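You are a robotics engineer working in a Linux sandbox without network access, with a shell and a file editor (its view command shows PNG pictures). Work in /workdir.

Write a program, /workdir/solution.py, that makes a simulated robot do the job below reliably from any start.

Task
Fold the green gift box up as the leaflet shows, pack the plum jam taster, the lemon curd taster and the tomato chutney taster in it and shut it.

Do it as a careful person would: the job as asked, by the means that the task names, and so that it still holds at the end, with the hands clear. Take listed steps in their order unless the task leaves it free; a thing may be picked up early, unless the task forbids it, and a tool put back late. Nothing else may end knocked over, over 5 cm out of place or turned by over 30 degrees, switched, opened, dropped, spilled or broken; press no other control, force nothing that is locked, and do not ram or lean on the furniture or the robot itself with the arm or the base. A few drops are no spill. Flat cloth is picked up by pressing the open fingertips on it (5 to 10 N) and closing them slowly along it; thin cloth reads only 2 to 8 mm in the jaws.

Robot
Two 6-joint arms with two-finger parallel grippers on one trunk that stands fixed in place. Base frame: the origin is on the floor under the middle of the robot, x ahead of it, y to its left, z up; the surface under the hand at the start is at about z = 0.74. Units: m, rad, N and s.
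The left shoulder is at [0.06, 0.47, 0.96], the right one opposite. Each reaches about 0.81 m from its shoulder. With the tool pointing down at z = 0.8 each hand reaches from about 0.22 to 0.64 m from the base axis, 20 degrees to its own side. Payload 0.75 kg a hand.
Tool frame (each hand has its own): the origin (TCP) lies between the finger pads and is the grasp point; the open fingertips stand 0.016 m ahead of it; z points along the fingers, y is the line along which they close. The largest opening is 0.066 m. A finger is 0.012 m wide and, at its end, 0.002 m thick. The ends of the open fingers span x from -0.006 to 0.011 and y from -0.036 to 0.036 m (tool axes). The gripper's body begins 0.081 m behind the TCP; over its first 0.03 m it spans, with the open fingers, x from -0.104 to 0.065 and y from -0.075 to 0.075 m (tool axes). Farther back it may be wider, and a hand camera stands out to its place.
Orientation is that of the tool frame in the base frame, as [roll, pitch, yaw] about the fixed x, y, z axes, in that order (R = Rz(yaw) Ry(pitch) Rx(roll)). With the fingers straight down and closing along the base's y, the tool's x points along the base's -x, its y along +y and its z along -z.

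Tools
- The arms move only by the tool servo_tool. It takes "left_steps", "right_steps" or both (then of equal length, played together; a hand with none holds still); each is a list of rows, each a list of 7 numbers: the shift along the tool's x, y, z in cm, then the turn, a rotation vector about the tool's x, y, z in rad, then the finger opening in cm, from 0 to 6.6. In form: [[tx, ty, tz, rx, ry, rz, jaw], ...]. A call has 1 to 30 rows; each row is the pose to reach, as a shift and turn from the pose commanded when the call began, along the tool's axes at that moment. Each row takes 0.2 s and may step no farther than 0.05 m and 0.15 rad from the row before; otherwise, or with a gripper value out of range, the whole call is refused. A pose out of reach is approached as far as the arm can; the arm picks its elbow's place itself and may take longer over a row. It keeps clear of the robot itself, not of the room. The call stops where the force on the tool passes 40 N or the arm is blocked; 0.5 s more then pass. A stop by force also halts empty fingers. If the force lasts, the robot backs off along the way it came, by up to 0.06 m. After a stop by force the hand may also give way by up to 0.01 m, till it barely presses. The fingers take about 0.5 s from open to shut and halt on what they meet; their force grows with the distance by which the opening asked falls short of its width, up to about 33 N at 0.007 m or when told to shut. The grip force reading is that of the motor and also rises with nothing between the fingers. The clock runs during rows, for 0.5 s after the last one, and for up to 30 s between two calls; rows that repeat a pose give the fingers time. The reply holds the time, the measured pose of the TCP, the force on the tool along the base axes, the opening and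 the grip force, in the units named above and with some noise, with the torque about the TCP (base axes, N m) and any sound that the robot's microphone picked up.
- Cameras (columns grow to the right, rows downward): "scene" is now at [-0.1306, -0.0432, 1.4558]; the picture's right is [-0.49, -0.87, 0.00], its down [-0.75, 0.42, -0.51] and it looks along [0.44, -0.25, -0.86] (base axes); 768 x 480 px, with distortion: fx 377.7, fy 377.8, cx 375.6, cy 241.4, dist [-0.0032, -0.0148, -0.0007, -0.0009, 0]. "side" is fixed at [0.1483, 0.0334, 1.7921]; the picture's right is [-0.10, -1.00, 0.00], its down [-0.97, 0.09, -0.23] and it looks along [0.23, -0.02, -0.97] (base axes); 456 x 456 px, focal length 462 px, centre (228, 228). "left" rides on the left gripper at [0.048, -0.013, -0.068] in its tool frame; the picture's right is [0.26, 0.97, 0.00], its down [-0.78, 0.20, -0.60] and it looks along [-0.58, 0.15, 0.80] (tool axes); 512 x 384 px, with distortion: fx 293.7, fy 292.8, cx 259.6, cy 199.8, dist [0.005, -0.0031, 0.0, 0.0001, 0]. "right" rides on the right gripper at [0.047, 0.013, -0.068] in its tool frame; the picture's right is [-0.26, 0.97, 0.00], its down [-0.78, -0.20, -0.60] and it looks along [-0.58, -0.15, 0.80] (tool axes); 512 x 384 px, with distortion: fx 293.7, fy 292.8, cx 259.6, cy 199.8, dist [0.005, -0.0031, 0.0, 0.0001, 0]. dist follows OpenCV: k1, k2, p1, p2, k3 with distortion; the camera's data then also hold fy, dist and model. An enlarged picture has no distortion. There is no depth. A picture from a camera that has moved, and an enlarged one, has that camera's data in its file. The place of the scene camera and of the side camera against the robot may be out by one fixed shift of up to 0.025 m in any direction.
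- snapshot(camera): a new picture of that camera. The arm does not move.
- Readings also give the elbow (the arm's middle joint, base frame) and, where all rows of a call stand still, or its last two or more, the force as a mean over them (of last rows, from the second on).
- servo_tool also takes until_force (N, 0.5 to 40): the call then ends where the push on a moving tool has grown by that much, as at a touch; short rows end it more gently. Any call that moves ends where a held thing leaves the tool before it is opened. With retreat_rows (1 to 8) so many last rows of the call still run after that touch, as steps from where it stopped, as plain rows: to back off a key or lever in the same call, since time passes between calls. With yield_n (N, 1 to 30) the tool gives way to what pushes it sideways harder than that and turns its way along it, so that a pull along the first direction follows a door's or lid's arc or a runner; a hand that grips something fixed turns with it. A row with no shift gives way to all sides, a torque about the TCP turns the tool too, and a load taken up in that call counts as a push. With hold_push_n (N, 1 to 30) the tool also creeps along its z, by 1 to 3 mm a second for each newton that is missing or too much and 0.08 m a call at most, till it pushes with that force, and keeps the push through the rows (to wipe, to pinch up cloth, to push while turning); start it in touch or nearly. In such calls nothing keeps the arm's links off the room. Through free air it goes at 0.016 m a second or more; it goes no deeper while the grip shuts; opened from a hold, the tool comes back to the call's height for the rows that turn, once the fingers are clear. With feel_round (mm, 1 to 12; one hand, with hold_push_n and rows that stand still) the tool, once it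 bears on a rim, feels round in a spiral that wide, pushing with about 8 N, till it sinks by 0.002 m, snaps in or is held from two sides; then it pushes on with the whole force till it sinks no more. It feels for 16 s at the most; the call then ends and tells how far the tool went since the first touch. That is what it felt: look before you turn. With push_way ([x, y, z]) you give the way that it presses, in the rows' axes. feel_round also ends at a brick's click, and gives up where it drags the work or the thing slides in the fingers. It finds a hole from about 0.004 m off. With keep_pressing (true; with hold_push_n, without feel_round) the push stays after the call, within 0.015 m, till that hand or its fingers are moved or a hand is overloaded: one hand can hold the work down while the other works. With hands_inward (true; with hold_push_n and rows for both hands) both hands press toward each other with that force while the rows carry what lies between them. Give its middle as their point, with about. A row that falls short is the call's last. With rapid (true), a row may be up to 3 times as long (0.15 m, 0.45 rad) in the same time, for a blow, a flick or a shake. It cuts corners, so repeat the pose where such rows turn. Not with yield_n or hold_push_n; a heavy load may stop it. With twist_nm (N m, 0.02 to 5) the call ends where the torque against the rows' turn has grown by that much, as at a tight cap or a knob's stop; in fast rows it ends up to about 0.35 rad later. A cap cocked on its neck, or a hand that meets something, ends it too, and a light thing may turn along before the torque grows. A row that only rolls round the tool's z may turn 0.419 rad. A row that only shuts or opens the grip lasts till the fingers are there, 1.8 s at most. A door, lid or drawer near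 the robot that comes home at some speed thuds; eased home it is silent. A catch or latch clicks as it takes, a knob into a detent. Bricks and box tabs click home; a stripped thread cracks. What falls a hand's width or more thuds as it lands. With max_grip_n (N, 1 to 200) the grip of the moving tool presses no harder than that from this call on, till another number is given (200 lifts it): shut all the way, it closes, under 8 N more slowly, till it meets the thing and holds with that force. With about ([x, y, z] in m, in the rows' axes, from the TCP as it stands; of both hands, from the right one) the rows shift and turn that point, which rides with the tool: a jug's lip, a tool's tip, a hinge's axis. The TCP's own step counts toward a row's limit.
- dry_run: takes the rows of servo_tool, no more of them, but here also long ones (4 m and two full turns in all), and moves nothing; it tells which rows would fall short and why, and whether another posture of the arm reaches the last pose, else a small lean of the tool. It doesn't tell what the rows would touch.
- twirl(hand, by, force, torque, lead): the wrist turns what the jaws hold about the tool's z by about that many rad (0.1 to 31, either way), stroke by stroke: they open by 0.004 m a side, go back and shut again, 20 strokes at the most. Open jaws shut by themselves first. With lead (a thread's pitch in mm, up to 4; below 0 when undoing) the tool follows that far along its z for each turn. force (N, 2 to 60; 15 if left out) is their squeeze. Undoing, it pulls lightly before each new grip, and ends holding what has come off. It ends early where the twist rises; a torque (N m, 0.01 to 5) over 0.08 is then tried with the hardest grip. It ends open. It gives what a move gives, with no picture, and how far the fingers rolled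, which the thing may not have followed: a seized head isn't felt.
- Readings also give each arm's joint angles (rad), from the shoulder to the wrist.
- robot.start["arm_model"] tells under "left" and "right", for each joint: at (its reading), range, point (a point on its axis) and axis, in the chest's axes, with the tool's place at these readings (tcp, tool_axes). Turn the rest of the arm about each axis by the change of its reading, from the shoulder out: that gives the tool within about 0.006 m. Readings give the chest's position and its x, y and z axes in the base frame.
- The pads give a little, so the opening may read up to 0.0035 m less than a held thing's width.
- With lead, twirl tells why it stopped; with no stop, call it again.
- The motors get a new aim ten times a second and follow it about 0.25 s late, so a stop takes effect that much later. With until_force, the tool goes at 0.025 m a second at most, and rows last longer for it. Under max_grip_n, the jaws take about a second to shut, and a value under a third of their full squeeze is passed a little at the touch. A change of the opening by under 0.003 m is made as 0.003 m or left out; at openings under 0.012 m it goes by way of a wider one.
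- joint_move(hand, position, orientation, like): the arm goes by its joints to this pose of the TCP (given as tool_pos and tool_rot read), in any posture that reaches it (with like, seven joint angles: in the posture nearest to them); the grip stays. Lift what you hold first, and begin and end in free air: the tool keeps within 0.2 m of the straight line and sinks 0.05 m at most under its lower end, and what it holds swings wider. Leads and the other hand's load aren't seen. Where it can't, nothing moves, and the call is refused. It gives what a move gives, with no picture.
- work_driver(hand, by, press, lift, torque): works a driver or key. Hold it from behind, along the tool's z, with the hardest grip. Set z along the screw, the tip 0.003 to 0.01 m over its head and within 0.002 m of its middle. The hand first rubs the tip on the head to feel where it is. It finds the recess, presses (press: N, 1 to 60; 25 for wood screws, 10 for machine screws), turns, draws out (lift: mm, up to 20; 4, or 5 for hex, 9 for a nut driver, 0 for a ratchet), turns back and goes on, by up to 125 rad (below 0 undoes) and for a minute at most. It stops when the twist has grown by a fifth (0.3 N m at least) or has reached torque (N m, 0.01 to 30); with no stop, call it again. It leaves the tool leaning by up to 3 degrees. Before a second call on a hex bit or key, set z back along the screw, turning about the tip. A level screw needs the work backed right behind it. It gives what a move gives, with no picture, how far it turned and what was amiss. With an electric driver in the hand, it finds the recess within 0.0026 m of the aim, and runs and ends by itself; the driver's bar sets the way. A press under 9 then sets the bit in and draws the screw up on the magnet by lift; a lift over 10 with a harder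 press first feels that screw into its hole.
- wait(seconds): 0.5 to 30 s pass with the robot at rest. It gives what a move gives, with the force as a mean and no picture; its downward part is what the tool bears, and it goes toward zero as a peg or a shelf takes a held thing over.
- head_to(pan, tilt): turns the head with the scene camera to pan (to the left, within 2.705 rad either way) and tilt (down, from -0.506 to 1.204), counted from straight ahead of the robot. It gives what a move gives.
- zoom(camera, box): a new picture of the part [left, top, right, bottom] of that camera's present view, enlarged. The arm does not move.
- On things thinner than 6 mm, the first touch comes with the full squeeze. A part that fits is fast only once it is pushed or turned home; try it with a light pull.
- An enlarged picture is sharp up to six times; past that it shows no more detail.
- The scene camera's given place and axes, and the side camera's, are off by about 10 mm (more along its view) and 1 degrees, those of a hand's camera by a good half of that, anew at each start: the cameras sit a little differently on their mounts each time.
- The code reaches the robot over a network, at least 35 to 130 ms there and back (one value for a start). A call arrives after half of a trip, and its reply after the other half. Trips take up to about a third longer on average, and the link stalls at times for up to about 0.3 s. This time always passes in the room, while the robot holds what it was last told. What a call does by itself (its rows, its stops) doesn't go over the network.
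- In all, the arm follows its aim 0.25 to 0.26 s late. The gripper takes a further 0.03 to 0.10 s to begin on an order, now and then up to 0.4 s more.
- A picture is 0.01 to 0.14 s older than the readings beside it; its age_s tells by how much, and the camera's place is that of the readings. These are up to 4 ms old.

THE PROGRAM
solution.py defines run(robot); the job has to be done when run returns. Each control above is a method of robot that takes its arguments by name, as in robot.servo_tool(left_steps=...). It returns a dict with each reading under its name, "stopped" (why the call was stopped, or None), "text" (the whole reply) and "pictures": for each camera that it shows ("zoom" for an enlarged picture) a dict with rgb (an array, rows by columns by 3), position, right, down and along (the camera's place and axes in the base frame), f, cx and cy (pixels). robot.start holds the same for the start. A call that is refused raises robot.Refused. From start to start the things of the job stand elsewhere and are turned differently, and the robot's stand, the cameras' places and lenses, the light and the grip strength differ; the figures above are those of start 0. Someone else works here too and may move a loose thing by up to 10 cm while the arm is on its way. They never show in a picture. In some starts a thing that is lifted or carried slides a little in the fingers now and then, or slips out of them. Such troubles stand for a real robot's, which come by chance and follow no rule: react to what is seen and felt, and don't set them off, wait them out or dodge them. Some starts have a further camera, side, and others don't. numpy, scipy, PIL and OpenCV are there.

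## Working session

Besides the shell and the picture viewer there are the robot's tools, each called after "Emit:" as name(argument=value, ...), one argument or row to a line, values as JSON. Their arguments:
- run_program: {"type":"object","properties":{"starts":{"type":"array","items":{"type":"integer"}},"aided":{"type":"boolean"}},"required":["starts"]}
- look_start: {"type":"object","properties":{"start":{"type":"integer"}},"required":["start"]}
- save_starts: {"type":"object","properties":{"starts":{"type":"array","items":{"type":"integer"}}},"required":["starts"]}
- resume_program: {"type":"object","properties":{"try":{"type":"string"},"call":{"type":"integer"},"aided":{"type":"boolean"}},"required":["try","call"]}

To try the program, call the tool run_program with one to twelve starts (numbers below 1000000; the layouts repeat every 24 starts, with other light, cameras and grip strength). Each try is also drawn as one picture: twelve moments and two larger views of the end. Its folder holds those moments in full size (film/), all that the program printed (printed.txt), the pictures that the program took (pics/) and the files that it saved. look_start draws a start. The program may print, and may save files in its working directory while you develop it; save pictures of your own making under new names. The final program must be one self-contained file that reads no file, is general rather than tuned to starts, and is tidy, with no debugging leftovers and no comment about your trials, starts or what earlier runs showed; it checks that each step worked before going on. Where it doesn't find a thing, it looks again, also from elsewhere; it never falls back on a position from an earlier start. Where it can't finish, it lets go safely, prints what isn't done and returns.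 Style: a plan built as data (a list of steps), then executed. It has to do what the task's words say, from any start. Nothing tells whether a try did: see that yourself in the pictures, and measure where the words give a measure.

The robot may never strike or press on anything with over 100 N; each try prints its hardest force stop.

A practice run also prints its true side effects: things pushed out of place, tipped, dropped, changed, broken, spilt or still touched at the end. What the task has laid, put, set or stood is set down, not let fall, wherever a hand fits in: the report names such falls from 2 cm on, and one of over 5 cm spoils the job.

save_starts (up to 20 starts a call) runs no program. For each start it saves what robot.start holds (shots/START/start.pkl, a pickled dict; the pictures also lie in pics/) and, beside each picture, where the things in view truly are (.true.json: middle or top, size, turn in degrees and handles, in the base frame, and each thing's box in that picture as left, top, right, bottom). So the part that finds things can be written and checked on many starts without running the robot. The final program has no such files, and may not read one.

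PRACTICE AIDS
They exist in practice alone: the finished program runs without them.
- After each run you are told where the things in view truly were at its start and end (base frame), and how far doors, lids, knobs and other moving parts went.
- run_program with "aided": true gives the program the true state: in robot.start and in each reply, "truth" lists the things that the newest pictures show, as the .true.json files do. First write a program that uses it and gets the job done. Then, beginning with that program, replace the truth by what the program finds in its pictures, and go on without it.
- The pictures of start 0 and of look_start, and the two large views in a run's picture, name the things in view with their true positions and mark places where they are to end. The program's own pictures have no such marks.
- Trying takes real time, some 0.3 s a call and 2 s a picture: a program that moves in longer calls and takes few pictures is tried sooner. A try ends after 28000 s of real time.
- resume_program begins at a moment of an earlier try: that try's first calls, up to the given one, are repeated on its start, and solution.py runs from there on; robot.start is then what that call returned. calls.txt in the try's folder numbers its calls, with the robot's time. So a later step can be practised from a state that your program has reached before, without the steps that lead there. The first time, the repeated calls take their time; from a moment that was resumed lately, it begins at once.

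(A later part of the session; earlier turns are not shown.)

Emit:
resume_program(
  try="034_start0",
  call=114,
  aided=true,
)

```text
start 0: the program ran to its end; ended at 215 s after 15 calls; force stops 0; side effects: none; picture: runs/035_start0/film.png
truly, at the start (base frame, m): green gift box middle [0.322, 0.047, 0.741], turned -105.0 degrees; plum jam taster middle [0.404, -0.336, 0.764], turned 13.0 degrees; green gift box inside top [0.326, 0.046, 0.743], turned -105.0 degrees; lemon curd taster middle [0.39, -0.274, 0.764], turned 13.0 degrees; tomato chutney taster middle [0.376, -0.213, 0.764], turned 13.0 degrees; green gift box back wall middle [0.408, 0.024, 0.741], turned to -0.0 degrees (shut 90.0, open 0.0); green gift box right back ear middle [0.377, -0.087, 0.741], turned to 0.0 degrees (shut 90.0, open 0.0); green gift box right outer wall middle [0.29, -0.075, 0.741], turned to -0.0 degrees (shut 90.0, open 0.0); taster tray middle [0.39, -0.274, 0.746], turned 13.0 degrees; green gift box right wall top middle [0.281, -0.11, 0.741], turned to 0.0 degrees (shut 90.0, open 0.0); green gift box front wall middle [0.236, 0.069, 0.741], turned to 0.0 degrees (shut 90.0, open 0.0); green gift box lid middle [0.493, 0.002, 0.741], turned to -0.0 degrees (shut 90.0, open 0.0); green gift box right front ear middle [0.208, -0.042, 0.741], turned to -0.0 degrees (shut 90.0, open 0.0); green gift box right lid wing middle [0.466, -0.1, 0.741], turned to 0.0 degrees (shut 90.0, open 0.0); green gift box right inner wall middle [0.272, -0.144, 0.741], turned to 0.0 degrees (shut 90.0, open 0.0); green gift box left back ear middle [0.436, 0.136, 0.741], turned to 0.0 degrees (shut 90.0, open 0.0)
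truly, at the end (base frame, m): green gift box middle [0.404, 0.208, 0.741], turned -97.0 degrees; plum jam taster middle [0.404, -0.336, 0.764], turned 13.0 degrees; green gift box inside top [0.408, 0.207, 0.743], turned -97.0 degrees; lemon curd taster middle [0.39, -0.274, 0.764], turned 13.0 degrees; tomato chutney taster middle [0.376, -0.213, 0.764], turned 13.0 degrees; green gift box right back ear middle [0.468, 0.084, 0.763], turned to 0.1 degrees (shut 90.0, open 0.0); green gift box right outer wall middle [0.388, 0.083, 0.742], turned to 0.0 degrees (shut 90.0, open 0.0); green gift box right front ear middle [0.326, 0.102, 0.772], turned to -9.5 degrees (shut 90.0, open 0.0); green gift box right lid wing middle [0.534, 0.084, 0.823], turned to -0.8 degrees (shut 90.0, open 0.0); green gift box right wall top middle [0.383, 0.047, 0.742], turned to 0.3 degrees (shut 90.0, open 0.0); green gift box right inner wall middle [0.379, 0.012, 0.742], turned to 0.0 degrees (shut 90.0, open 0.0); green gift box back wall middle [0.484, 0.197, 0.764], turned to 42.9 degrees (shut 90.0, open 0.0); green gift box front wall middle [0.345, 0.216, 0.774], turned to 84.6 degrees (shut 90.0, open 0.0); green gift box lid middle [0.547, 0.189, 0.823], turned to -0.3 degrees (shut 90.0, open 0.0); green gift box left front ear middle [0.356, 0.33, 0.772], turned to -9.5 degrees (shut 90.0, open 0.0); green gift box tuck flap middle [0.608, 0.181, 0.88], turned to 0.0 degrees (shut 90.0, open 0.0)
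truly, parts that move: green gift box back wall turns from 90 (shut) to 0 (open) degrees: -0 at the start, -0 to 43.8 on the way, 42.9 at the end; green gift box right back ear turns from 90 (shut) to 0 (open) degrees: 0 at the start, 0 to 0.1 on the way, 0.1 at the end; green gift box right outer wall turns from 90 (shut) to 0 (open) degrees: -0 at the start, -0 to -0 on the way, 0 at the end; green gift box right wall top turns from 90 (shut) to 0 (open) degrees: 0 at the start, 0 to 0.3 on the way, 0.3 at the end; green gift box front wall turns from 90 (shut) to 0 (open) degrees: 0 at the start, 0 to 148.3 on the way, 84.6 at the end; green gift box lid turns from 90 (shut) to 0 (open) degrees: -0 at the start, -0.3 to -0 on the way, -0.3 at the end; green gift box right front ear turns from 90 (shut) to 0 (open) degrees: -0 at the start, -24.2 to -0 on the way, -9.5 at the end; green gift box right lid wing turns from 90 (shut) to 0 (open) degrees: 0 at the start, -0.8 to 0 on the way, -0.8 at the end
130 l goal[-20  40  45] at[-21.8  38.7  44.4] F[-4  2  3] | box [ 2 -2  1] 0 0 fw=128.5 lfe=0.0 rfe=-1.7
unpinned l goal[-20  40  45] at[-19.3  38.5  44.7] F[-3  0  3] | box [ 7 -1  1] -1 0 fw=126.0 lfe=0.0 rfe=-1.4
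CK 117 130
135 l goal[-17  40  42] at[-16.3  39.3  42.3] F[-3  0  3] | box [ 9 -1  1] -1 0 fw=128.6 lfe=0.0 rfe=-1.4
140 l goal[-13  40  39] at[-12.6  39.7  39.6] F[-3  2  4] | box [12 -1  1] -1 0 fw=130.4 lfe=0.0 rfe=-1.4
145 l goal[-11  40  35] at[-9.4 39.3 36. ] F[-3  2  7] | box [12 -1  1] -1 0 fw=135.9 lfe=-0.7 rfe=-1.5
150 l goal[-7 40 31] at[-5.3 39.3 33.8] F[-4  2  9] | box [14 -1  1] -2 0 fw=139.2 lfe=-5.1 rfe=-5.1
155 l goal[-5 40 27] at[-1.3 37.7 31.9] F[-5  3 14] | box [17 -3  1] -3 0 fw=141.2 lfe=-7.7 rfe=-7.7
160 l goal[-3 40 22] at[ 0.2 37.7 30.1] F[-9  5 20] | box [17 -3  1] -3 0 fw=143.8 lfe=-12.5 rfe=-12.5
165 l goal[-1 40 17] at[ 4.6 36.1 28.5] F[-6  4 20] | box [20 -5  1] -3 0 fw=145.9 lfe=-18.5 rfe=-18.5
170 l goal[ 0 40 13] at[ 6.1 35.8 27.3] F[-11   6  28] | box [20 -5  1] -3 0 fw=148.2 lfe=-23.9 rfe=-23.9
back l goal[-85  40  49] at[-85.3  39.8  50.7] F[ 2 -1 -1] | box [33 -7  1] -5 0 fw=84.6 lfe=-9.5 rfe=-9.5
end l goal[-90  40 188] at[-91.7  38.4 189.7] F[ 1  0 -2] | box [33 -7  1] -5 0 fw=84.6 lfe=-9.5 rfe=-9.5
CK 128 front
```

```bash
cd /workdir && ls && ls src dev && wc -l src/*.py dev/dbg.py && cat src/p1_base.py
```

```text
dev
pics
runs
shots
solution.py
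src
start0
dev:
008_start0.pkl
008_start23.pkl
build.sh
dbg.py
e1.py
e10.py
e11.py
e12.py
e13.py
e14.py
e15.py
e16.py
e17.py
e18.py
e19.py
e2.py
e20.py
e21.py
e22.py
e23.py
e24.py
e3.py
e4.py
e5.py
e6.py
e7.py
e8.py
e9.py
kin0.py
lib0.py
mont.py
off.py
t1.py
t10.py
t11.py
t12.py
t13.py
t2.py
t3.py
t4.py
t5.py
t6.py
t7.py
t8.py
t9.py
util.py
vis0.py

src:
p1_base.py
p2_vision.py
p3_box.py
p4_rig.py
p5_find.py
  218 src/p1_base.py
  112 src/p2_vision.py
  133 src/p3_box.py
  145 src/p4_rig.py
   33 src/p5_find.py
  223 dev/dbg.py
  864 total
import itertools

import cv2
import numpy as np
from scipy.ndimage import map_coordinates
from scipy.optimize import least_squares
from scipy.spatial.transform import Rotation

inv = np.linalg.inv
norm = np.linalg.norm
HANDS = ("left", "right")
TABLE = 740.0


class Failed(Exception):
    """A step could not be done."""


# ---------------------------------------------------------------- geometry (mm)

def sind(a):
    return np.sin(np.radians(a))


def cosd(a):
    return np.cos(np.radians(a))


def unit(v):
    v = np.asarray(v, float)
    return v / norm(v)


def spin(vector):
    """Rotation matrix of a rotation vector."""
    return cv2.Rodrigues(np.asarray(vector, float))[0]


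def rotvec(R):
    return Rotation.from_matrix(R).as_rotvec()


def pose(R=np.eye(3), p=(0, 0, 0)):
    T = np.eye(4)
    T[:3, :3], T[:3, 3] = R, p
    return T


def twist(x):
    return pose(spin(x[3:]), x[:3])


def flat_pose(x, y, yaw):
    """Pose on the table; yaw in degrees."""
    return pose(spin([0, 0, np.radians(yaw)]), (x, y, TABLE))


def yaw_of(T):
    return np.degrees(np.arctan2(T[1, 0], T[0, 0]))


def hinged(point, axis, degrees):
    """The motion that turns about a line."""
    R = spin(np.asarray(axis, float) * np.radians(degrees))
    return pose(R, point - R @ point)


def carry(T, points):
    return np.asarray(points, float) @ T[:3, :3].T + T[:3, 3]


def blend(A, B, t):
    return pose(A[:3, :3] @ spin(t * rotvec(A[:3, :3].T @ B[:3, :3])), (1 - t) * A[:3, 3] + t * B[:3, 3])


def apart(A, B):
    return norm(A[:3, 3] - B[:3, 3]), norm(rotvec(A[:3, :3].T @ B[:3, :3]))


def solve_robust(residual, start, prior, scale, rounds=3):
    """Gauss-Newton with Cauchy weights; prior is the spread of each unknown about zero."""
    x = np.array(start, float)
    for _ in range(rounds):
        r = residual(x)
        J = np.array([(residual(x + e * prior * 1e-3) - r) / 1e-3 for e in np.eye(len(x))]).T
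        w = 1 / (1 + (r / scale) ** 2) / scale ** 2
        H = J.T @ (J * w[:, None]) + np.eye(len(x))
        x -= prior * np.linalg.solve(H, J.T @ (w * r) + x / prior)
    return x, prior * np.sqrt(np.diag(inv(H)))


# ---------------------------------------------------------------- the arms

TIP = np.array([3.3, 0.0, 16.0])
JOINTS = [0, 1, 3, 4, 5, 6]
STIFFNESS = np.array([50.0, 265.0, 227.0, 20.0, 45.0, 10.0])


class Arm:
    """Kinematics of one arm, with its calibration and a model of its soft, sticky joints."""

    def __init__(self, name, start):
        model = start["arm_model"][name]
        chest = np.array(start["chest position"])
        self.name = name
        self.zero = np.array(model["at"])[JOINTS]
        self.limits = np.array(model["range"])[JOINTS]
        self.points = 1000 * (np.array(model["point"])[JOINTS] + chest)
        self.axes = np.array([unit(a) for a in np.array(model["axis"])[JOINTS]])
        self.home = pose(spin(rotvec(np.array(model["tool_axes"]).T)), 1000 * (model["tcp"] + chest))
        self.offset = np.zeros(6)
        self.droop = np.zeros(6)
        self.mount = np.eye(4)
        self.learnt = np.zeros((2, 6))
        self.read(start)
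        self.jaw = self.width
        self.resume()

    def chain(self, q):
        T, axes, points = np.eye(4), [], []
        for axis, point, angle in zip(self.axes, self.points, q - self.zero):
            axes.append(T[:3, :3] @ axis)
            points.append(T[:3, :3] @ point + T[:3, 3])
            R = spin(axis * angle)
            T = T @ pose(R, point - R @ point)
        return T @ self.home, np.array(axes), np.array(points)

    def weight(self, q):
        """Torque of the arm's own weight on each joint (N m)."""
        T, axes, p = self.chain(q)
        centres = np.array([p[0], 0.3 * p[1] + 0.7 * p[2], (p[2] + p[3]) / 2, (p[3] + p[4]) / 2,
                            (p[4] + p[5]) / 2, carry(T, (-14, 0, -100))])
        force = 9.81e-3 * np.array([0, 0.79, 0.32, 0.41, 0.115, 0.7])
        lever = np.cumsum((centres * force[:, None])[::-1], 0)[::-1] - p * np.cumsum(force[::-1])[::-1, None]
        return lever[:, 0] * axes[:, 1] - lever[:, 1] * axes[:, 0]

    def inverse(self, T, q):
        """Joint angles near q that give the nominal pose T, or None."""
        q = np.array(q, float)
        for _ in range(60):
            F, axes, points = self.chain(q)
            error = np.r_[(T[:3, 3] - F[:3, 3]) / 300, rotvec(T[:3, :3] @ F[:3, :3].T)]
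            if np.abs(error).max() < 2e-5:
                return q
            J = np.vstack([np.cross(axes, F[:3, 3] - points).T / 300, axes.T])
            step = np.linalg.solve(J.T @ J + 1e-5 * np.eye(6), J.T @ error)
            q += step * min(1, 0.3 / np.abs(step).max())
        return None

    def bend(self, q):
        return self.offset + self.droop * self.weight(q)

    def true_pose(self, q):
        return self.chain(q + self.bend(q))[0]

    def reach(self, T, near):
        """Joint readings at which the tool truly is at T, or None."""
        q = self.inverse(T, near + self.offset)
        if q is None:
            return None
        q = q - self.bend(q - self.offset)
        inside = np.all(q > self.limits[:, 0] + 0.04) and np.all(q < self.limits[:, 1] - 0.04)
        return q if inside else None

    def posture(self, T):
        """The easiest joint readings for the true pose T, whatever the arm's present posture, or None."""
        wrist = carry(T, (0, 0, -200)) - self.points[0]
        found = []
        for roll, turn in itertools.product((0.0, -1.2, 1.2), (0.0, -2.0, 2.0)):
            seed = np.array([self.zero[0], 0.4, 1.0, roll, 1.0, turn])
            now = self.chain(seed)[2][4] - self.points[0]
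            seed[0] += np.arctan2(wrist[1], wrist[0]) - np.arctan2(now[1], now[0])
            q = self.inverse(T, seed)
            for flip in (0, 1) if q is not None else ():
                other = np.r_[q[:3], q[3:] * (1, 1 - 2 * flip, 1) + flip * np.array([np.pi, 0, np.pi])]
                found.append(self.reach(T, (other + np.pi) % (2 * np.pi) - np.pi))
            if any(q is not None for q in found):
                return min((q for q in found if q is not None), key=lambda q: abs(q[3]) + 0.3 * abs(q[5]) - 0.5 * np.sign(q[4]))
        return None

    def read(self, reply):
        key = self.name + "_"
        self.read_pose = pose(Rotation.from_euler("xyz", reply[key + "tool_rot"]).as_matrix(),
                              1000 * np.array(reply[key + "tool_pos"]))
        self.q = np.array(reply[key + "joint angles"])[JOINTS]
        F, axes, points = self.chain(self.q)
        J = np.vstack([np.cross(axes, F[:3, 3] - points).T / 0.3, axes.T / 1e-3, np.eye(6) / 5e-4])
        error = np.r_[(self.read_pose[:3, 3] - F[:3, 3]) / 0.3,
                      rotvec(self.read_pose[:3, :3] @ F[:3, :3].T) / 1e-3, np.zeros(6)]
        self.q = self.q + np.linalg.lstsq(J, error, rcond=None)[0]
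        self.pose = self.true_pose(self.q)
        self.width = 1000 * reply[key + "width"]
        self.force = np.array(reply.get(key + "mean force", reply[key + "force"]))

    def resume(self, commanded=None):
        """Take the present place as the one that is wanted."""
        self.commanded = self.read_pose if commanded is None else commanded
        self.want, self.goal = self.q.copy(), self.pose
        self.slip, self.push = np.zeros(6), np.zeros(3)
        self.aim = self.inverse(self.commanded, self.q)

    def lead(self, q, slip, push):
        """How far the joints' aims must lie beyond q to get there and to press with push (N)."""
        T, axes, points = self.chain(q)
        pressing = np.cross(axes, carry(T, TIP) - points) @ push / 1000
        weight = self.weight(q)
        sag = -np.array([0, 2.7, 3.1, 8, 8, 0]) * 1e-3 * weight
        load = np.abs(weight - pressing)
        friction = 1e-3 * (np.array([4.5, 1.0, 1.0, 3.0, 2.0, 4.5]) + np.array([1.5, 1.6, 2.3, 3, 3, 0]) * load)
        learnt = self.learnt[0] * (1 - slip) / 2 + self.learnt[1] * (1 + slip) / 2
        return sag + friction * slip + learnt + pressing / STIFFNESS

    def learn(self, before):
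        """Refine the friction model from a move through free air."""
        moved = (np.abs(self.slip) > 0.95) & ((self.q - before) * self.slip > -1e-3)
        for j in np.flatnonzero(moved):
            side = int(self.slip[j] > 0)
            self.learnt[side, j] = np.clip(self.learnt[side, j] + 0.7 * (self.want[j] - self.q[j]), -0.012, 0.012)
```

```bash
cd /workdir && cat src/p4_rig.py && cat dev/dbg.py
```

```text
# ---------------------------------------------------------------- moving and looking

def hand_pose(tip, pointing, closing, finger=0.0):
    """Tool pose with the fingertips' middle at tip; with finger, the point that far along closing is at tip."""
    z = unit(pointing)
    y = unit(closing - z * np.dot(closing, z))
    R = np.c_[np.cross(y, z), y, z]
    return pose(R, tip - R @ (TIP + (0, finger, 0)))


def tip_of(T, finger=0.0):
    return carry(T, TIP + (0, finger, 0))


class Rig:
    """The robot with calibrated arms; poses are true poses in the base frame."""

    def __init__(self, robot):
        self.robot = robot
        self.arms = {name: Arm(name, robot.start) for name in HANDS}
        self.scene = View(robot.start["pictures"]["scene"])
        self.scene_error = np.eye(4)
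        self.reply = robot.start

    def note(self, reply):
        self.reply = reply
        for arm in self.arms.values():
            arm.read(reply)
        return reply

    def look(self, hand):
        arm = self.arms[hand]
        view = View(self.robot.snapshot(camera=hand)["pictures"][hand])
        view.q, view.width, view.read_pose = arm.q, arm.width, arm.read_pose
        view.pose = arm.pose @ arm.mount
        return view

    def look_around(self):
        self.scene = View(self.robot.snapshot(camera="scene")["pictures"]["scene"])
        self.scene.pose = self.scene.given @ self.scene_error
        return self.scene

    def look_at(self, points):
        """An enlarged picture of the scene camera that holds these points."""
        height, width = self.scene.rgb.shape[:2]
        pixels = self.scene.project(points)
        low, high = pixels.min(0), pixels.max(0)
        half = max((high - low)[0] / width, (high - low)[1] / height, 1 / 6) * np.array([width, height]) / 2
        half = np.minimum(half, (width / 2, height / 2))
        middle = np.clip((low + high) / 2, half, (width, height) - half)
        box = [float(c) for c in (*(middle - half), *(middle + half))]
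        view = View(self.robot.zoom(camera="scene", box=box)["pictures"]["zoom"])
        view.pose = view.given @ self.scene_error
        return view

    def turn_head(self, point):
        offset = np.asarray(point) - (-120, 0, 1460)
        self.note(self.robot.head_to(pan=float(np.arctan2(offset[1], offset[0])),
                                     tilt=float(min(1.2, np.arctan2(-offset[2], norm(offset[:2]))))))
        return self.look_around()

    def swing(self, hand, q):
        """Go to these joint angles by the joints."""
        arm = self.arms[hand]
        T = arm.chain(q)[0]
        self.note(self.robot.joint_move(
            hand=hand, position=list(T[:3, 3] / 1000), like=list(np.insert(q, 2, 0.0)),
            orientation=list(Rotation.from_matrix(T[:3, :3]).as_euler("xyz"))))
        arm.resume(None if self.reply["stopped"] else T)

    def travel(self, hand, T):
        """Go through free air to the pose T, in the posture that suits it."""
        q = self.arms[hand].posture(T)
        if q is None:
            raise Failed(f"the {hand} hand can't reach {np.round(tip_of(T))}")
        self.swing(hand, q)

    def plan_rows(self, paths, pace):
        """Cut the hands' paths into rows of (pose, joint angles, opening, push)."""
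        rows = {hand: [] for hand in paths}
        state = {hand: (self.arms[hand].goal, self.arms[hand].want, self.arms[hand].jaw, self.arms[hand].push)
                 for hand in paths}
        for index in range(max(map(len, paths.values()))):
            targets = {hand: path[min(index, len(path) - 1)] for hand, path in paths.items()}
            gaps = [(*apart(state[hand][0], targets[hand].pose), norm(targets[hand].push - state[hand][3]))
                    for hand in paths]
            count = int(np.ceil(max(max(d / pace, a / min(0.1, pace / 100), f / 6, 0.01) for d, a, f in gaps) - 1e-6))
            for hand, target in targets.items():
                T0, q, jaw0, push0 = state[hand]
                jaw1 = jaw0 if target.jaw is None else target.jaw
                for t in np.arange(1, count + 1) / count:
                    T = blend(T0, target.pose, t)
                    before, q = q, self.arms[hand].reach(T, q)
                    if q is None or np.abs(q - before).max() > 0.45:
                        raise Failed(f"the {hand} hand can't get to {np.round(tip_of(T))}")
                    state[hand] = T, q, jaw0 + t * (jaw1 - jaw0), push0 + t * (target.push - push0)
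                    rows[hand].append(state[hand])
        return rows

    def move(self, paths, pace=30.0, free=False, ease=0.001, **options):
        """Play the hands' paths (lists of Aim) together; pace is in mm a row."""
        rows = self.plan_rows(paths, pace)
        for first in range(0, len(next(iter(rows.values()))), 30):
            steps, before = {}, {}
            for hand in paths:
                arm = self.arms[hand]
                before[hand], origin, steps[hand + "_steps"] = arm.q, inv(arm.commanded), []
                for arm.goal, q, arm.jaw, arm.push in rows[hand][first:first + 30]:
                    arm.slip = np.clip(arm.slip + (q - arm.want) / ease, -1, 1)
                    arm.want, arm.aim = q, q + arm.lead(q, arm.slip, arm.push)
                    arm.commanded = arm.chain(arm.aim)[0]
                    step = origin @ arm.commanded
                    steps[hand + "_steps"].append([*(step[:3, 3] / 10), *rotvec(step[:3, :3]), arm.jaw / 10])
            self.note(self.robot.servo_tool(**steps, **options))
            if self.reply["stopped"]:
                for hand in paths:
                    self.arms[hand].resume()
                raise Failed(f"a move was stopped: {self.reply['stopped']}")
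            for hand in paths if free else ():
                self.arms[hand].learn(before[hand])

    def miss(self, hand):
        arm = self.arms[hand]
        return tip_of(arm.pose) - tip_of(arm.goal)

    def settle(self, hands, tolerance=1.0, tries=3):
        """Correct free hands till they are where they were sent."""
        for _ in range(tries):
            off = [hand for hand in hands if norm(self.miss(hand)) > tolerance]
            if not off:
                return
            for hand in off:
                arm = self.arms[hand]
                error = arm.want - arm.q
                arm.slip = np.where(np.abs(error) > 0.001, np.sign(error), 0.8 * arm.slip)
            self.move({hand: [Aim(self.arms[hand].goal)] for hand in off}, free=True)


class Aim:
    """A pose to reach, with the opening (mm) and the force to press with (N, base axes)."""

    def __init__(self, pose, jaw=None, push=(0, 0, 0)):
        self.pose, self.jaw, self.push = pose, jaw, np.array(push, float)


import pickle
np.set_printoptions(linewidth=200, suppress=True, precision=1)
def short(n): return ''.join(w[0] for w in n.split()[3:])
def truth_box(reply):
    b=[t for t in reply['truth'] if t['name']=='green gift box'][0]
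    return flat_pose(b['centre'][0]*1000,b['centre'][1]*1000,b['yaw']+90),b
def truth_angles(reply,keys=None):
    o={short(t['name']):round(t['now'],1) for t in reply.get('truth',[]) if 'now' in t}
    return ' '.join(f'{k}={v}' for k,v in sorted(o.items()) if (keys is None and abs(v)>=0.5) or (keys and k in keys))
def toward(tilt,az): return np.array([sind(tilt)*cosd(az),sind(tilt)*sind(az),-cosd(tilt)])
PARK={'left':np.array([-0.1,-0.35,1.9,0,1.55,-0.1]),'right':np.array([-0.1,-0.35,1.9,0,1.55,-0.1])}
class Exp:
    def __init__(s,robot,cal=True):
        s.rig=Rig(robot); s.robot=robot; s.B=truth_box(robot.start)[0]; s.log=[]
    def calibrate(s):
        rig=s.rig
        rig.turn_head(carry(s.B,(30,0,0)))
        views={h:[] for h in HANDS}
        for h in HANDS: rig.swing(h,PARK[h])
        for h,sg in(('left',1),('right',-1)):
            arm=rig.arms[h]
            for tip,tilt,az,roll,jaw in [((-90,60,150),0,0,0,66),((-60,90,110),30,-90,40,66),((-60,110,110),40,-90,-30,66),((20,110,130),20,-120,80,66),((-90,40,120),15,-90,-30,40)]:
                T=s.B@hand_pose(np.array(tip)*(1,sg,1),toward(tilt,az*sg),np.array([0,1.,0]))@pose(spin([0,0,np.radians(roll*sg)]))
                rig.move({h:[Aim(T,jaw)]},pace=38,free=True)
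                views[h].append(rig.look(h))
            rig.swing(h,PARK[h])
            arm.mount=fit_mount(views[h])
            for v in views[h]:
                _,v.rim=fit_blank(v,inv(v.read_pose@arm.mount)@s.B)
        B,res=calibrate(list(rig.arms.values()),views,s.B)
        print('cal',res,[len(v.rim[0]) for h in HANDS for v in views[h]],(inv(s.B)@B)[:3,3],yaw_of(B)-yaw_of(s.B))
        s.B=B
        for a in rig.arms.values(): a.read(rig.reply); a.goal=a.true_pose(a.want)
        v=rig.look_at(carry(B,BLANK_RIM[0])); T,_=fit_blank(v,inv(v.pose)@B); rig.scene_error=inv(v.given)@B@inv(T)
        rig.scene.pose=rig.scene.given@rig.scene_error
        pickle.dump(dict(B=B,se=rig.scene_error,arms={h:(a.offset,a.droop,a.mount,a.learnt) for h,a in rig.arms.items()}),open('cal.pkl','wb'))
    def aim(s,tip,z,y,jaw=None,finger=0,push=(0,0,0)):
        return Aim(s.B@hand_pose(np.array(tip,float),z,np.array(y,float),finger),jaw,s.B[:3,:3]@np.array(push,float))
    def go(s,left=None,right=None,settle=False,**kw):
        P={h:(v if isinstance(v,list) else [v]) for h,v in(('left',left),('right',right)) if v is not None}
        s.rig.move(P,free=settle,**kw)
        if settle: s.rig.settle(list(P))
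    def show(s,tag,hands='l',finger=0,keys=None):
        out=tag
        for h in HANDS:
            a=s.rig.arms[h]
            if h[0] in hands:
                out+=f" {h[0]} goal{np.round(tip_of(inv(s.B)@a.goal,finger)).astype(int)} at{tip_of(inv(s.B)@a.pose,finger)} F{np.round(s.B[:3,:3].T@a.force).astype(int)}"
                s.log.append(dict(tag=tag,h=h,q=a.q,aim=a.aim,want=a.want,slip=a.slip,push=a.push,F=a.force,M=s.rig.reply[h+'_ft_torque']))
        T,b=truth_box(s.rig.reply)
        print(out,'| box',np.round(carry(inv(s.B),np.array(b['centre'])*1000)).astype(int),round(yaw_of(T)-yaw_of(s.B)),b['tilt'],truth_angles(s.rig.reply,keys))
    def look(s,at=(0,0,30),w=130):
        return s.rig.look_at(carry(s.B,np.array(at)+np.array([[0,w,0],[0,-w,0]])))
class Counted:
    def __init__(s,robot,n=0): s.__dict__.update(robot=robot,n=n)
    def __getattr__(s,k):
        v=getattr(s.robot,k)
        if k in('start','Refused'): return v
        def f(**kw):
            s.n+=1
            return v(**kw)
        return f
import sys, io
class _P(pickle.Pickler):
    def persistent_id(s,o):
        if isinstance(o,Counted): return ('robot',)
        if isinstance(o,type) and globals().get(o.__name__) is o: return ('cls',o.__name__)
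        return None
def save(obj,robot,tag=''):
    with open(f'ck{robot.n}.pkl','wb') as f: _P(f).dump(obj)
    print('CK',robot.n,tag)
def load(run,n,robot):
    c=Counted(robot,n)
    class U(pickle.Unpickler):
        def persistent_load(s,p): return c if p[0]=='robot' else globals()[p[1]]
    return U(open(f'/workdir/runs/{run}/ck{n}.pkl','rb')).load(),c
def arc(d,H,e,tilt=8,jaw=66,roll=1):
    """H hinge point (u,v), e outward unit (u,v): returns aim maker for the outer finger"""
    e=np.array([*e,0.]); up=np.array([0,0,1.]); H=np.array([*H,1.5])
    def L(r,al,f=0,fz=0,h=0,dz=0,tilt=tilt,side=0,jaw=jaw,fin=1):
        dd=e*cosd(al)+up*sind(al); n=up*cosd(al)-e*sind(al)
        z=-e*sind(tilt)-up*cosd(tilt)
        if side: z=spin(e*np.radians(side))@z
        return d.aim(H+r*dd+(h-1.5)*n+dz*up,z,roll*e,jaw,fin*roll*jaw/2,push=-f*dd-fz*up)
    return L
def hook(d,hand,L,R,top=60,F=6,sh=None):
    go=lambda p,**k: d.go(**{hand:p},**k)
    sh=sh or (lambda t:None)
    go([L(R+6,0,h=80),L(R+6,0,h=10)],settle=True)
    go(L(R+6,0),pace=3); sh('land')
    go([L(R,0,h=0.5),L(R,0,4,h=0.5)],pace=2,ease=0.004)
    go([L(R,0,4,6),L(R,0,F,6)],pace=3); sh('seat')
    go([L(R,al,F) for al in(6,12,20,30,40,50,60) if al<=top],pace=5,ease=0.005); sh('up')
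def relocate(d,guess=None,quiet=False):
    rig=d.rig; B=d.B if guess is None else guess
    view=rig.look_at(carry(B,BLANK_RIM[0])*1.0)
    points,along,outward=BLANK_RIM
    x=np.zeros(3); C=inv(view.pose)
    at_=lambda x: C@B@twist([x[0],x[1],0,0,0,x[2]])
    for reach in(30,20,12,8,5,3,3):
        M=at_(x); at,normal=view.normals(carry(M,points),along@M[:3,:3].T,outward@M[:3,:3].T)
        found,score=find_edges(view.green,at,normal,reach,card_to_wood); g=score>1
        res=lambda x: np.sum((view.pixels(carry(at_(x),points[g]))-found[g])*normal[g],1)
        x,_=solve_robust(res,x,np.array([15,15,0.05]),max(0.7,reach/3))
    d.B=B@twist([x[0],x[1],0,0,0,x[2]])
    T=truth_box(rig.reply)[0]
    if not quiet: print('box',d.B[:2,3],round(yaw_of(d.B),1),'truth',T[:2,3],round(yaw_of(T)),'n',int(np.sum(np.abs(res(x))<1.2)))
def drag(d,to,hand='left',at=(0,40),P=22):
    A=lambda B,z,f=0: Aim(B@hand_pose(np.array([*at,z]),(0,0,-1),np.array([-1.,0,0])),66,(0,0,-f))
    g=lambda p,**k: d.go(**{hand:p},**k)
    g([A(d.B,130),A(d.B,10)],settle=True)
    g([A(d.B,3),A(d.B,3,P)],pace=5); 
    g([A(B,3,P) for B in to],pace=12); d.show('dragged',hand[0])
    g([A(to[-1],3),A(to[-1],12),A(to[-1],130)],pace=20)
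    d.B=to[-1]
def park(d,hand): d.rig.move({hand:[Aim(d.rig.arms[hand].true_pose(PARK[hand]*[-6 if hand=='right' else 1,1,1,1,1,1]*[0,1,1,1,1,0]),66)]},pace=38)
def pinch_hook(d,hand,H,e,R,u1,roll=1,top=45,P=20,F=9,t0=2.4):
    e=np.array([*e,0.]); up=np.array([0,0,1.]); H=np.array([*H,0.])
    g=lambda p,**k: d.go(**{hand:p},**k)
    def A(al,h=0,f=0,jaw=66):
        t=t0-al
        z=-e*sind(t)-up*cosd(t)
        a=d.aim(H+(u1-66)*e+(3+h)*up,z,roll*e,jaw,-roll*33,push=(0,0,-f))
        return a
    sh=lambda t: (d.show(t,hand[0],roll*d.rig.arms[hand].width/2),print('   w',round(d.rig.arms[hand].width,1),d.rig.reply[hand+'_gripper_force']))
    g([A(0,90),A(0,7)],settle=True)
    g([A(0,0),A(0,0,P)],pace=3); sh('press')
    g([A(0,0,P,0)],max_grip_n=F); sh('shut')
    for al in(10,25,top):
        g([A(al,0,P,0)],pace=6); sh(f'roll{al}')
    return A
def turn2(d,to,P=16):
    def A(B,sg,z,f=0):
        tilt=10 if sg>0 else 28
        return Aim(B@hand_pose(np.array([20,sg*135,z]),toward(tilt,-90*sg),np.array([-sg*1.,0,0])),50,(0,0,-f))
    both=lambda L,**k: d.go(left=[A(B,1,z,f) for B,z,f in L],right=[A(B,-1,z,f) for B,z,f in L],**k)
    B=d.B
    both([(B,140,0),(B,12,0)],settle=True)
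    both([(B,4,0),(B,4,P)]+[(blend(B,to,t),4,P) for t in(.25,.5,.75,1)],pace=6)
    both([(to,4,0),(to,15,0),(to,140,0)],pace=20)
def away(d,*hands):
    for h in hands or HANDS: d.rig.swing(h,PARK[h])
def pin(d,at=(0,-60),hand='right',tilt=30,P=20,jaw=60):
    sg=1 if hand=='left' else -1
    A=lambda z,f=0: d.aim((*at,z),toward(tilt,-90*sg),(-sg,0,0),jaw,push=(0,0,-f))
    d.go(**{hand:[A(140),A(12)]},settle=True); d.go(**{hand:[A(4.5),A(4,P)]},pace=4); d.show('pin',hand[0])
    return A
def hook(d,hand,L,R,top=60,F=8,sh=None,gap=5):
    go=lambda p,**k: d.go(**{hand:p},**k)
    sh=sh or (lambda t:None)
    go([L(R+gap,0,h=100),L(R+gap,0,h=8)],settle=True)
    go(L(R+gap,0),pace=3); sh('land')
    go([L(R,0,h=0.3),L(R,0,1,9),L(R,0,1,9),L(R,0,F,9)],pace=2,ease=0.004); sh('seat')
    for part in((6,12,20),(30,40),(50,60)):
        go([L(R,al,F) for al in part if al<=top],pace=5,ease=0.005); sh('up')
def pinch_hook(d,hand,H,e,u1,roll=1,top=45,P=24,F=12,t0=3.5,pace=8,steps=None,look=False):
    e=np.array([*e,0.]); up=np.array([0,0,1.]); H=np.array([*H,0.])
    g=lambda p,**k: d.go(**{hand:p},**k)
    def A(al,h=0,f=0,jaw=66):
        t=t0-al
        z=-e*sind(t)-up*cosd(t)
        return d.aim(H+(u1-65)*e+(3+h)*up,z,roll*e,jaw,-roll*32.5,push=(0,0,-f))
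    def sh(t):
        a=d.rig.arms[hand]; T=inv(d.B)@a.pose
        print(t,'f1',tip_of(T,roll*a.width/2),'f2',tip_of(T,-roll*a.width/2),'w',round(a.width,1),d.rig.reply[hand+'_gripper_force'],np.round(d.B[:3,:3].T@a.force),truth_angles(d.rig.reply))
    g([A(0,90),A(0,7)],settle=True)
    g([A(0,0),A(0,0,P)],pace=3); sh('press')
    g([A(0,0,P,0)],max_grip_n=F); sh('shut')
    for al in steps or (top,):
        g([A(al,0,P,0)],pace=pace); sh(f'roll{al}')
    if look: d.look(H+30*e+20*up,60)
    g([A(top,0,P,66)],max_grip_n=200); sh('open')
    g([A(top,0),A(top,12),A(top/2,70),A(0,120)]); sh('off')
def pin(d,at=(0,-60),hand='right',tilt=30,P=20,jaw=60,az=90,high=140):
    sg=1 if hand=='left' else -1
    z=toward(tilt,-az*sg); y=np.cross(z,(0,0,1.))*-1
    A=lambda h,f=0: d.aim((*at,h),z,y,jaw,push=(0,0,-f))
    d.go(**{hand:[A(high),A(16)]},settle=True); d.go(**{hand:[A(3+5*sind(tilt)),A(3+5*sind(tilt),P)]},pace=4); d.show('pin',hand[0])
    return A
def unpin(d,A,hand='right',high=140):
    d.go(**{hand:[A(6),A(20),A(high)]},pace=20)
def sweep(d,r,al,v,tilt=50,h=0,jaw=0,az=-90):
    dd=np.array([cosd(al),0,sind(al)]); n=np.array([-sind(al),0,cosd(al)])
    z=toward(tilt,az)
    return d.aim(np.array([56.5,v,1.5])+r*dd-(h+1.5)*n,z,-np.cross(z,(0,0,1.)),jaw)
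def fork(d,al,v,h=0,r=52,tilt=58,roll=None,f=0,jaw=66,fv=0):
    dd=np.array([cosd(al),0,sind(al)]); n=np.array([-sind(al),0,cosd(al)])
    z=toward(tilt,-90); roll=0.85*al if roll is None else roll
    y=cosd(roll)*toward(90-tilt,90)+sind(roll)*np.array([1.,0,0])
    return d.aim(np.array([56.5,v,1.5])+r*dd+(h-1.5)*n,z,y,jaw,jaw/2,push=f*n+(0,-fv,0))
def turn2(d,to,P=16,u=-5):
    def A(B,sg,z,f=0):
        tilt=10 if sg>0 else 28
        return Aim(B@hand_pose(np.array([u,sg*135,z]),toward(tilt,-90*sg),np.array([sg*1.,0,0])),50,(0,0,-f))
    both=lambda L,**k: d.go(left=[A(B,1,z,f) for B,z,f in L],right=[A(B,-1,z,f) for B,z,f in L],**k)
    B=d.B
    for h,sg in(('left',1),('right',-1)): d.rig.travel(h,A(B,sg,130).pose)
    both([(B,12,0)],settle=True)
    both([(B,4,0),(B,4,P)]+[(blend(B,to,t),4,P) for t in(.25,.5,.75,1)],pace=6)
    both([(to,4,0),(to,15,0),(to,130,0)],pace=20)
def true_box(d):
    d.B=truth_box(d.rig.reply)[0]; print('box',d.B[:2,3],yaw_of(d.B))
def lift(d,hand,dz=120):
    T=d.rig.arms[hand].goal
    d.go(**{hand:[Aim(T),Aim(pose(p=(0,0,12))@T),Aim(pose(p=(0,0,dz))@T@pose(p=(0,0,-20)))]},pace=20)
def pin(d,at=(0,-60),hand='right',tilt=30,P=20,jaw=60,az=90,high=130):
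    sg=1 if hand=='left' else -1
    z=toward(tilt,-az*sg); y=np.cross(z,(0,0,1.))*-1
    A=lambda h,f=0: d.aim((*at,h),z,y,jaw,push=(0,0,-f))
    d.rig.travel(hand,A(high).pose@pose(p=(0,0,-20)))
    d.go(**{hand:[A(16)]},settle=True); d.go(**{hand:[A(3+5*sind(tilt)),A(3+5*sind(tilt),P)]},pace=4); d.show('pin',hand[0])
    return A
def pusher(d,H,e,R,s=12,roll=1):
    e=np.array([*e,0.]); up=np.array([0,0,1.]); H=np.array([*H,1.5])
    def P(al,tilt=15,jaw=66,f=0,out=0):
        dd=e*cosd(al)+up*sind(al); n=up*cosd(al)-e*sind(al)
        b=max(al,90-tilt-6)
        p=H+R*dd-1.5*n-s*(e*cosd(b)+up*sind(b))+out*e
        p[2]=max(p[2],2.5)
        return d.aim(p,-e*sind(tilt)-up*cosd(tilt),roll*e,jaw,roll*jaw/2,push=f*n)
    return P
```

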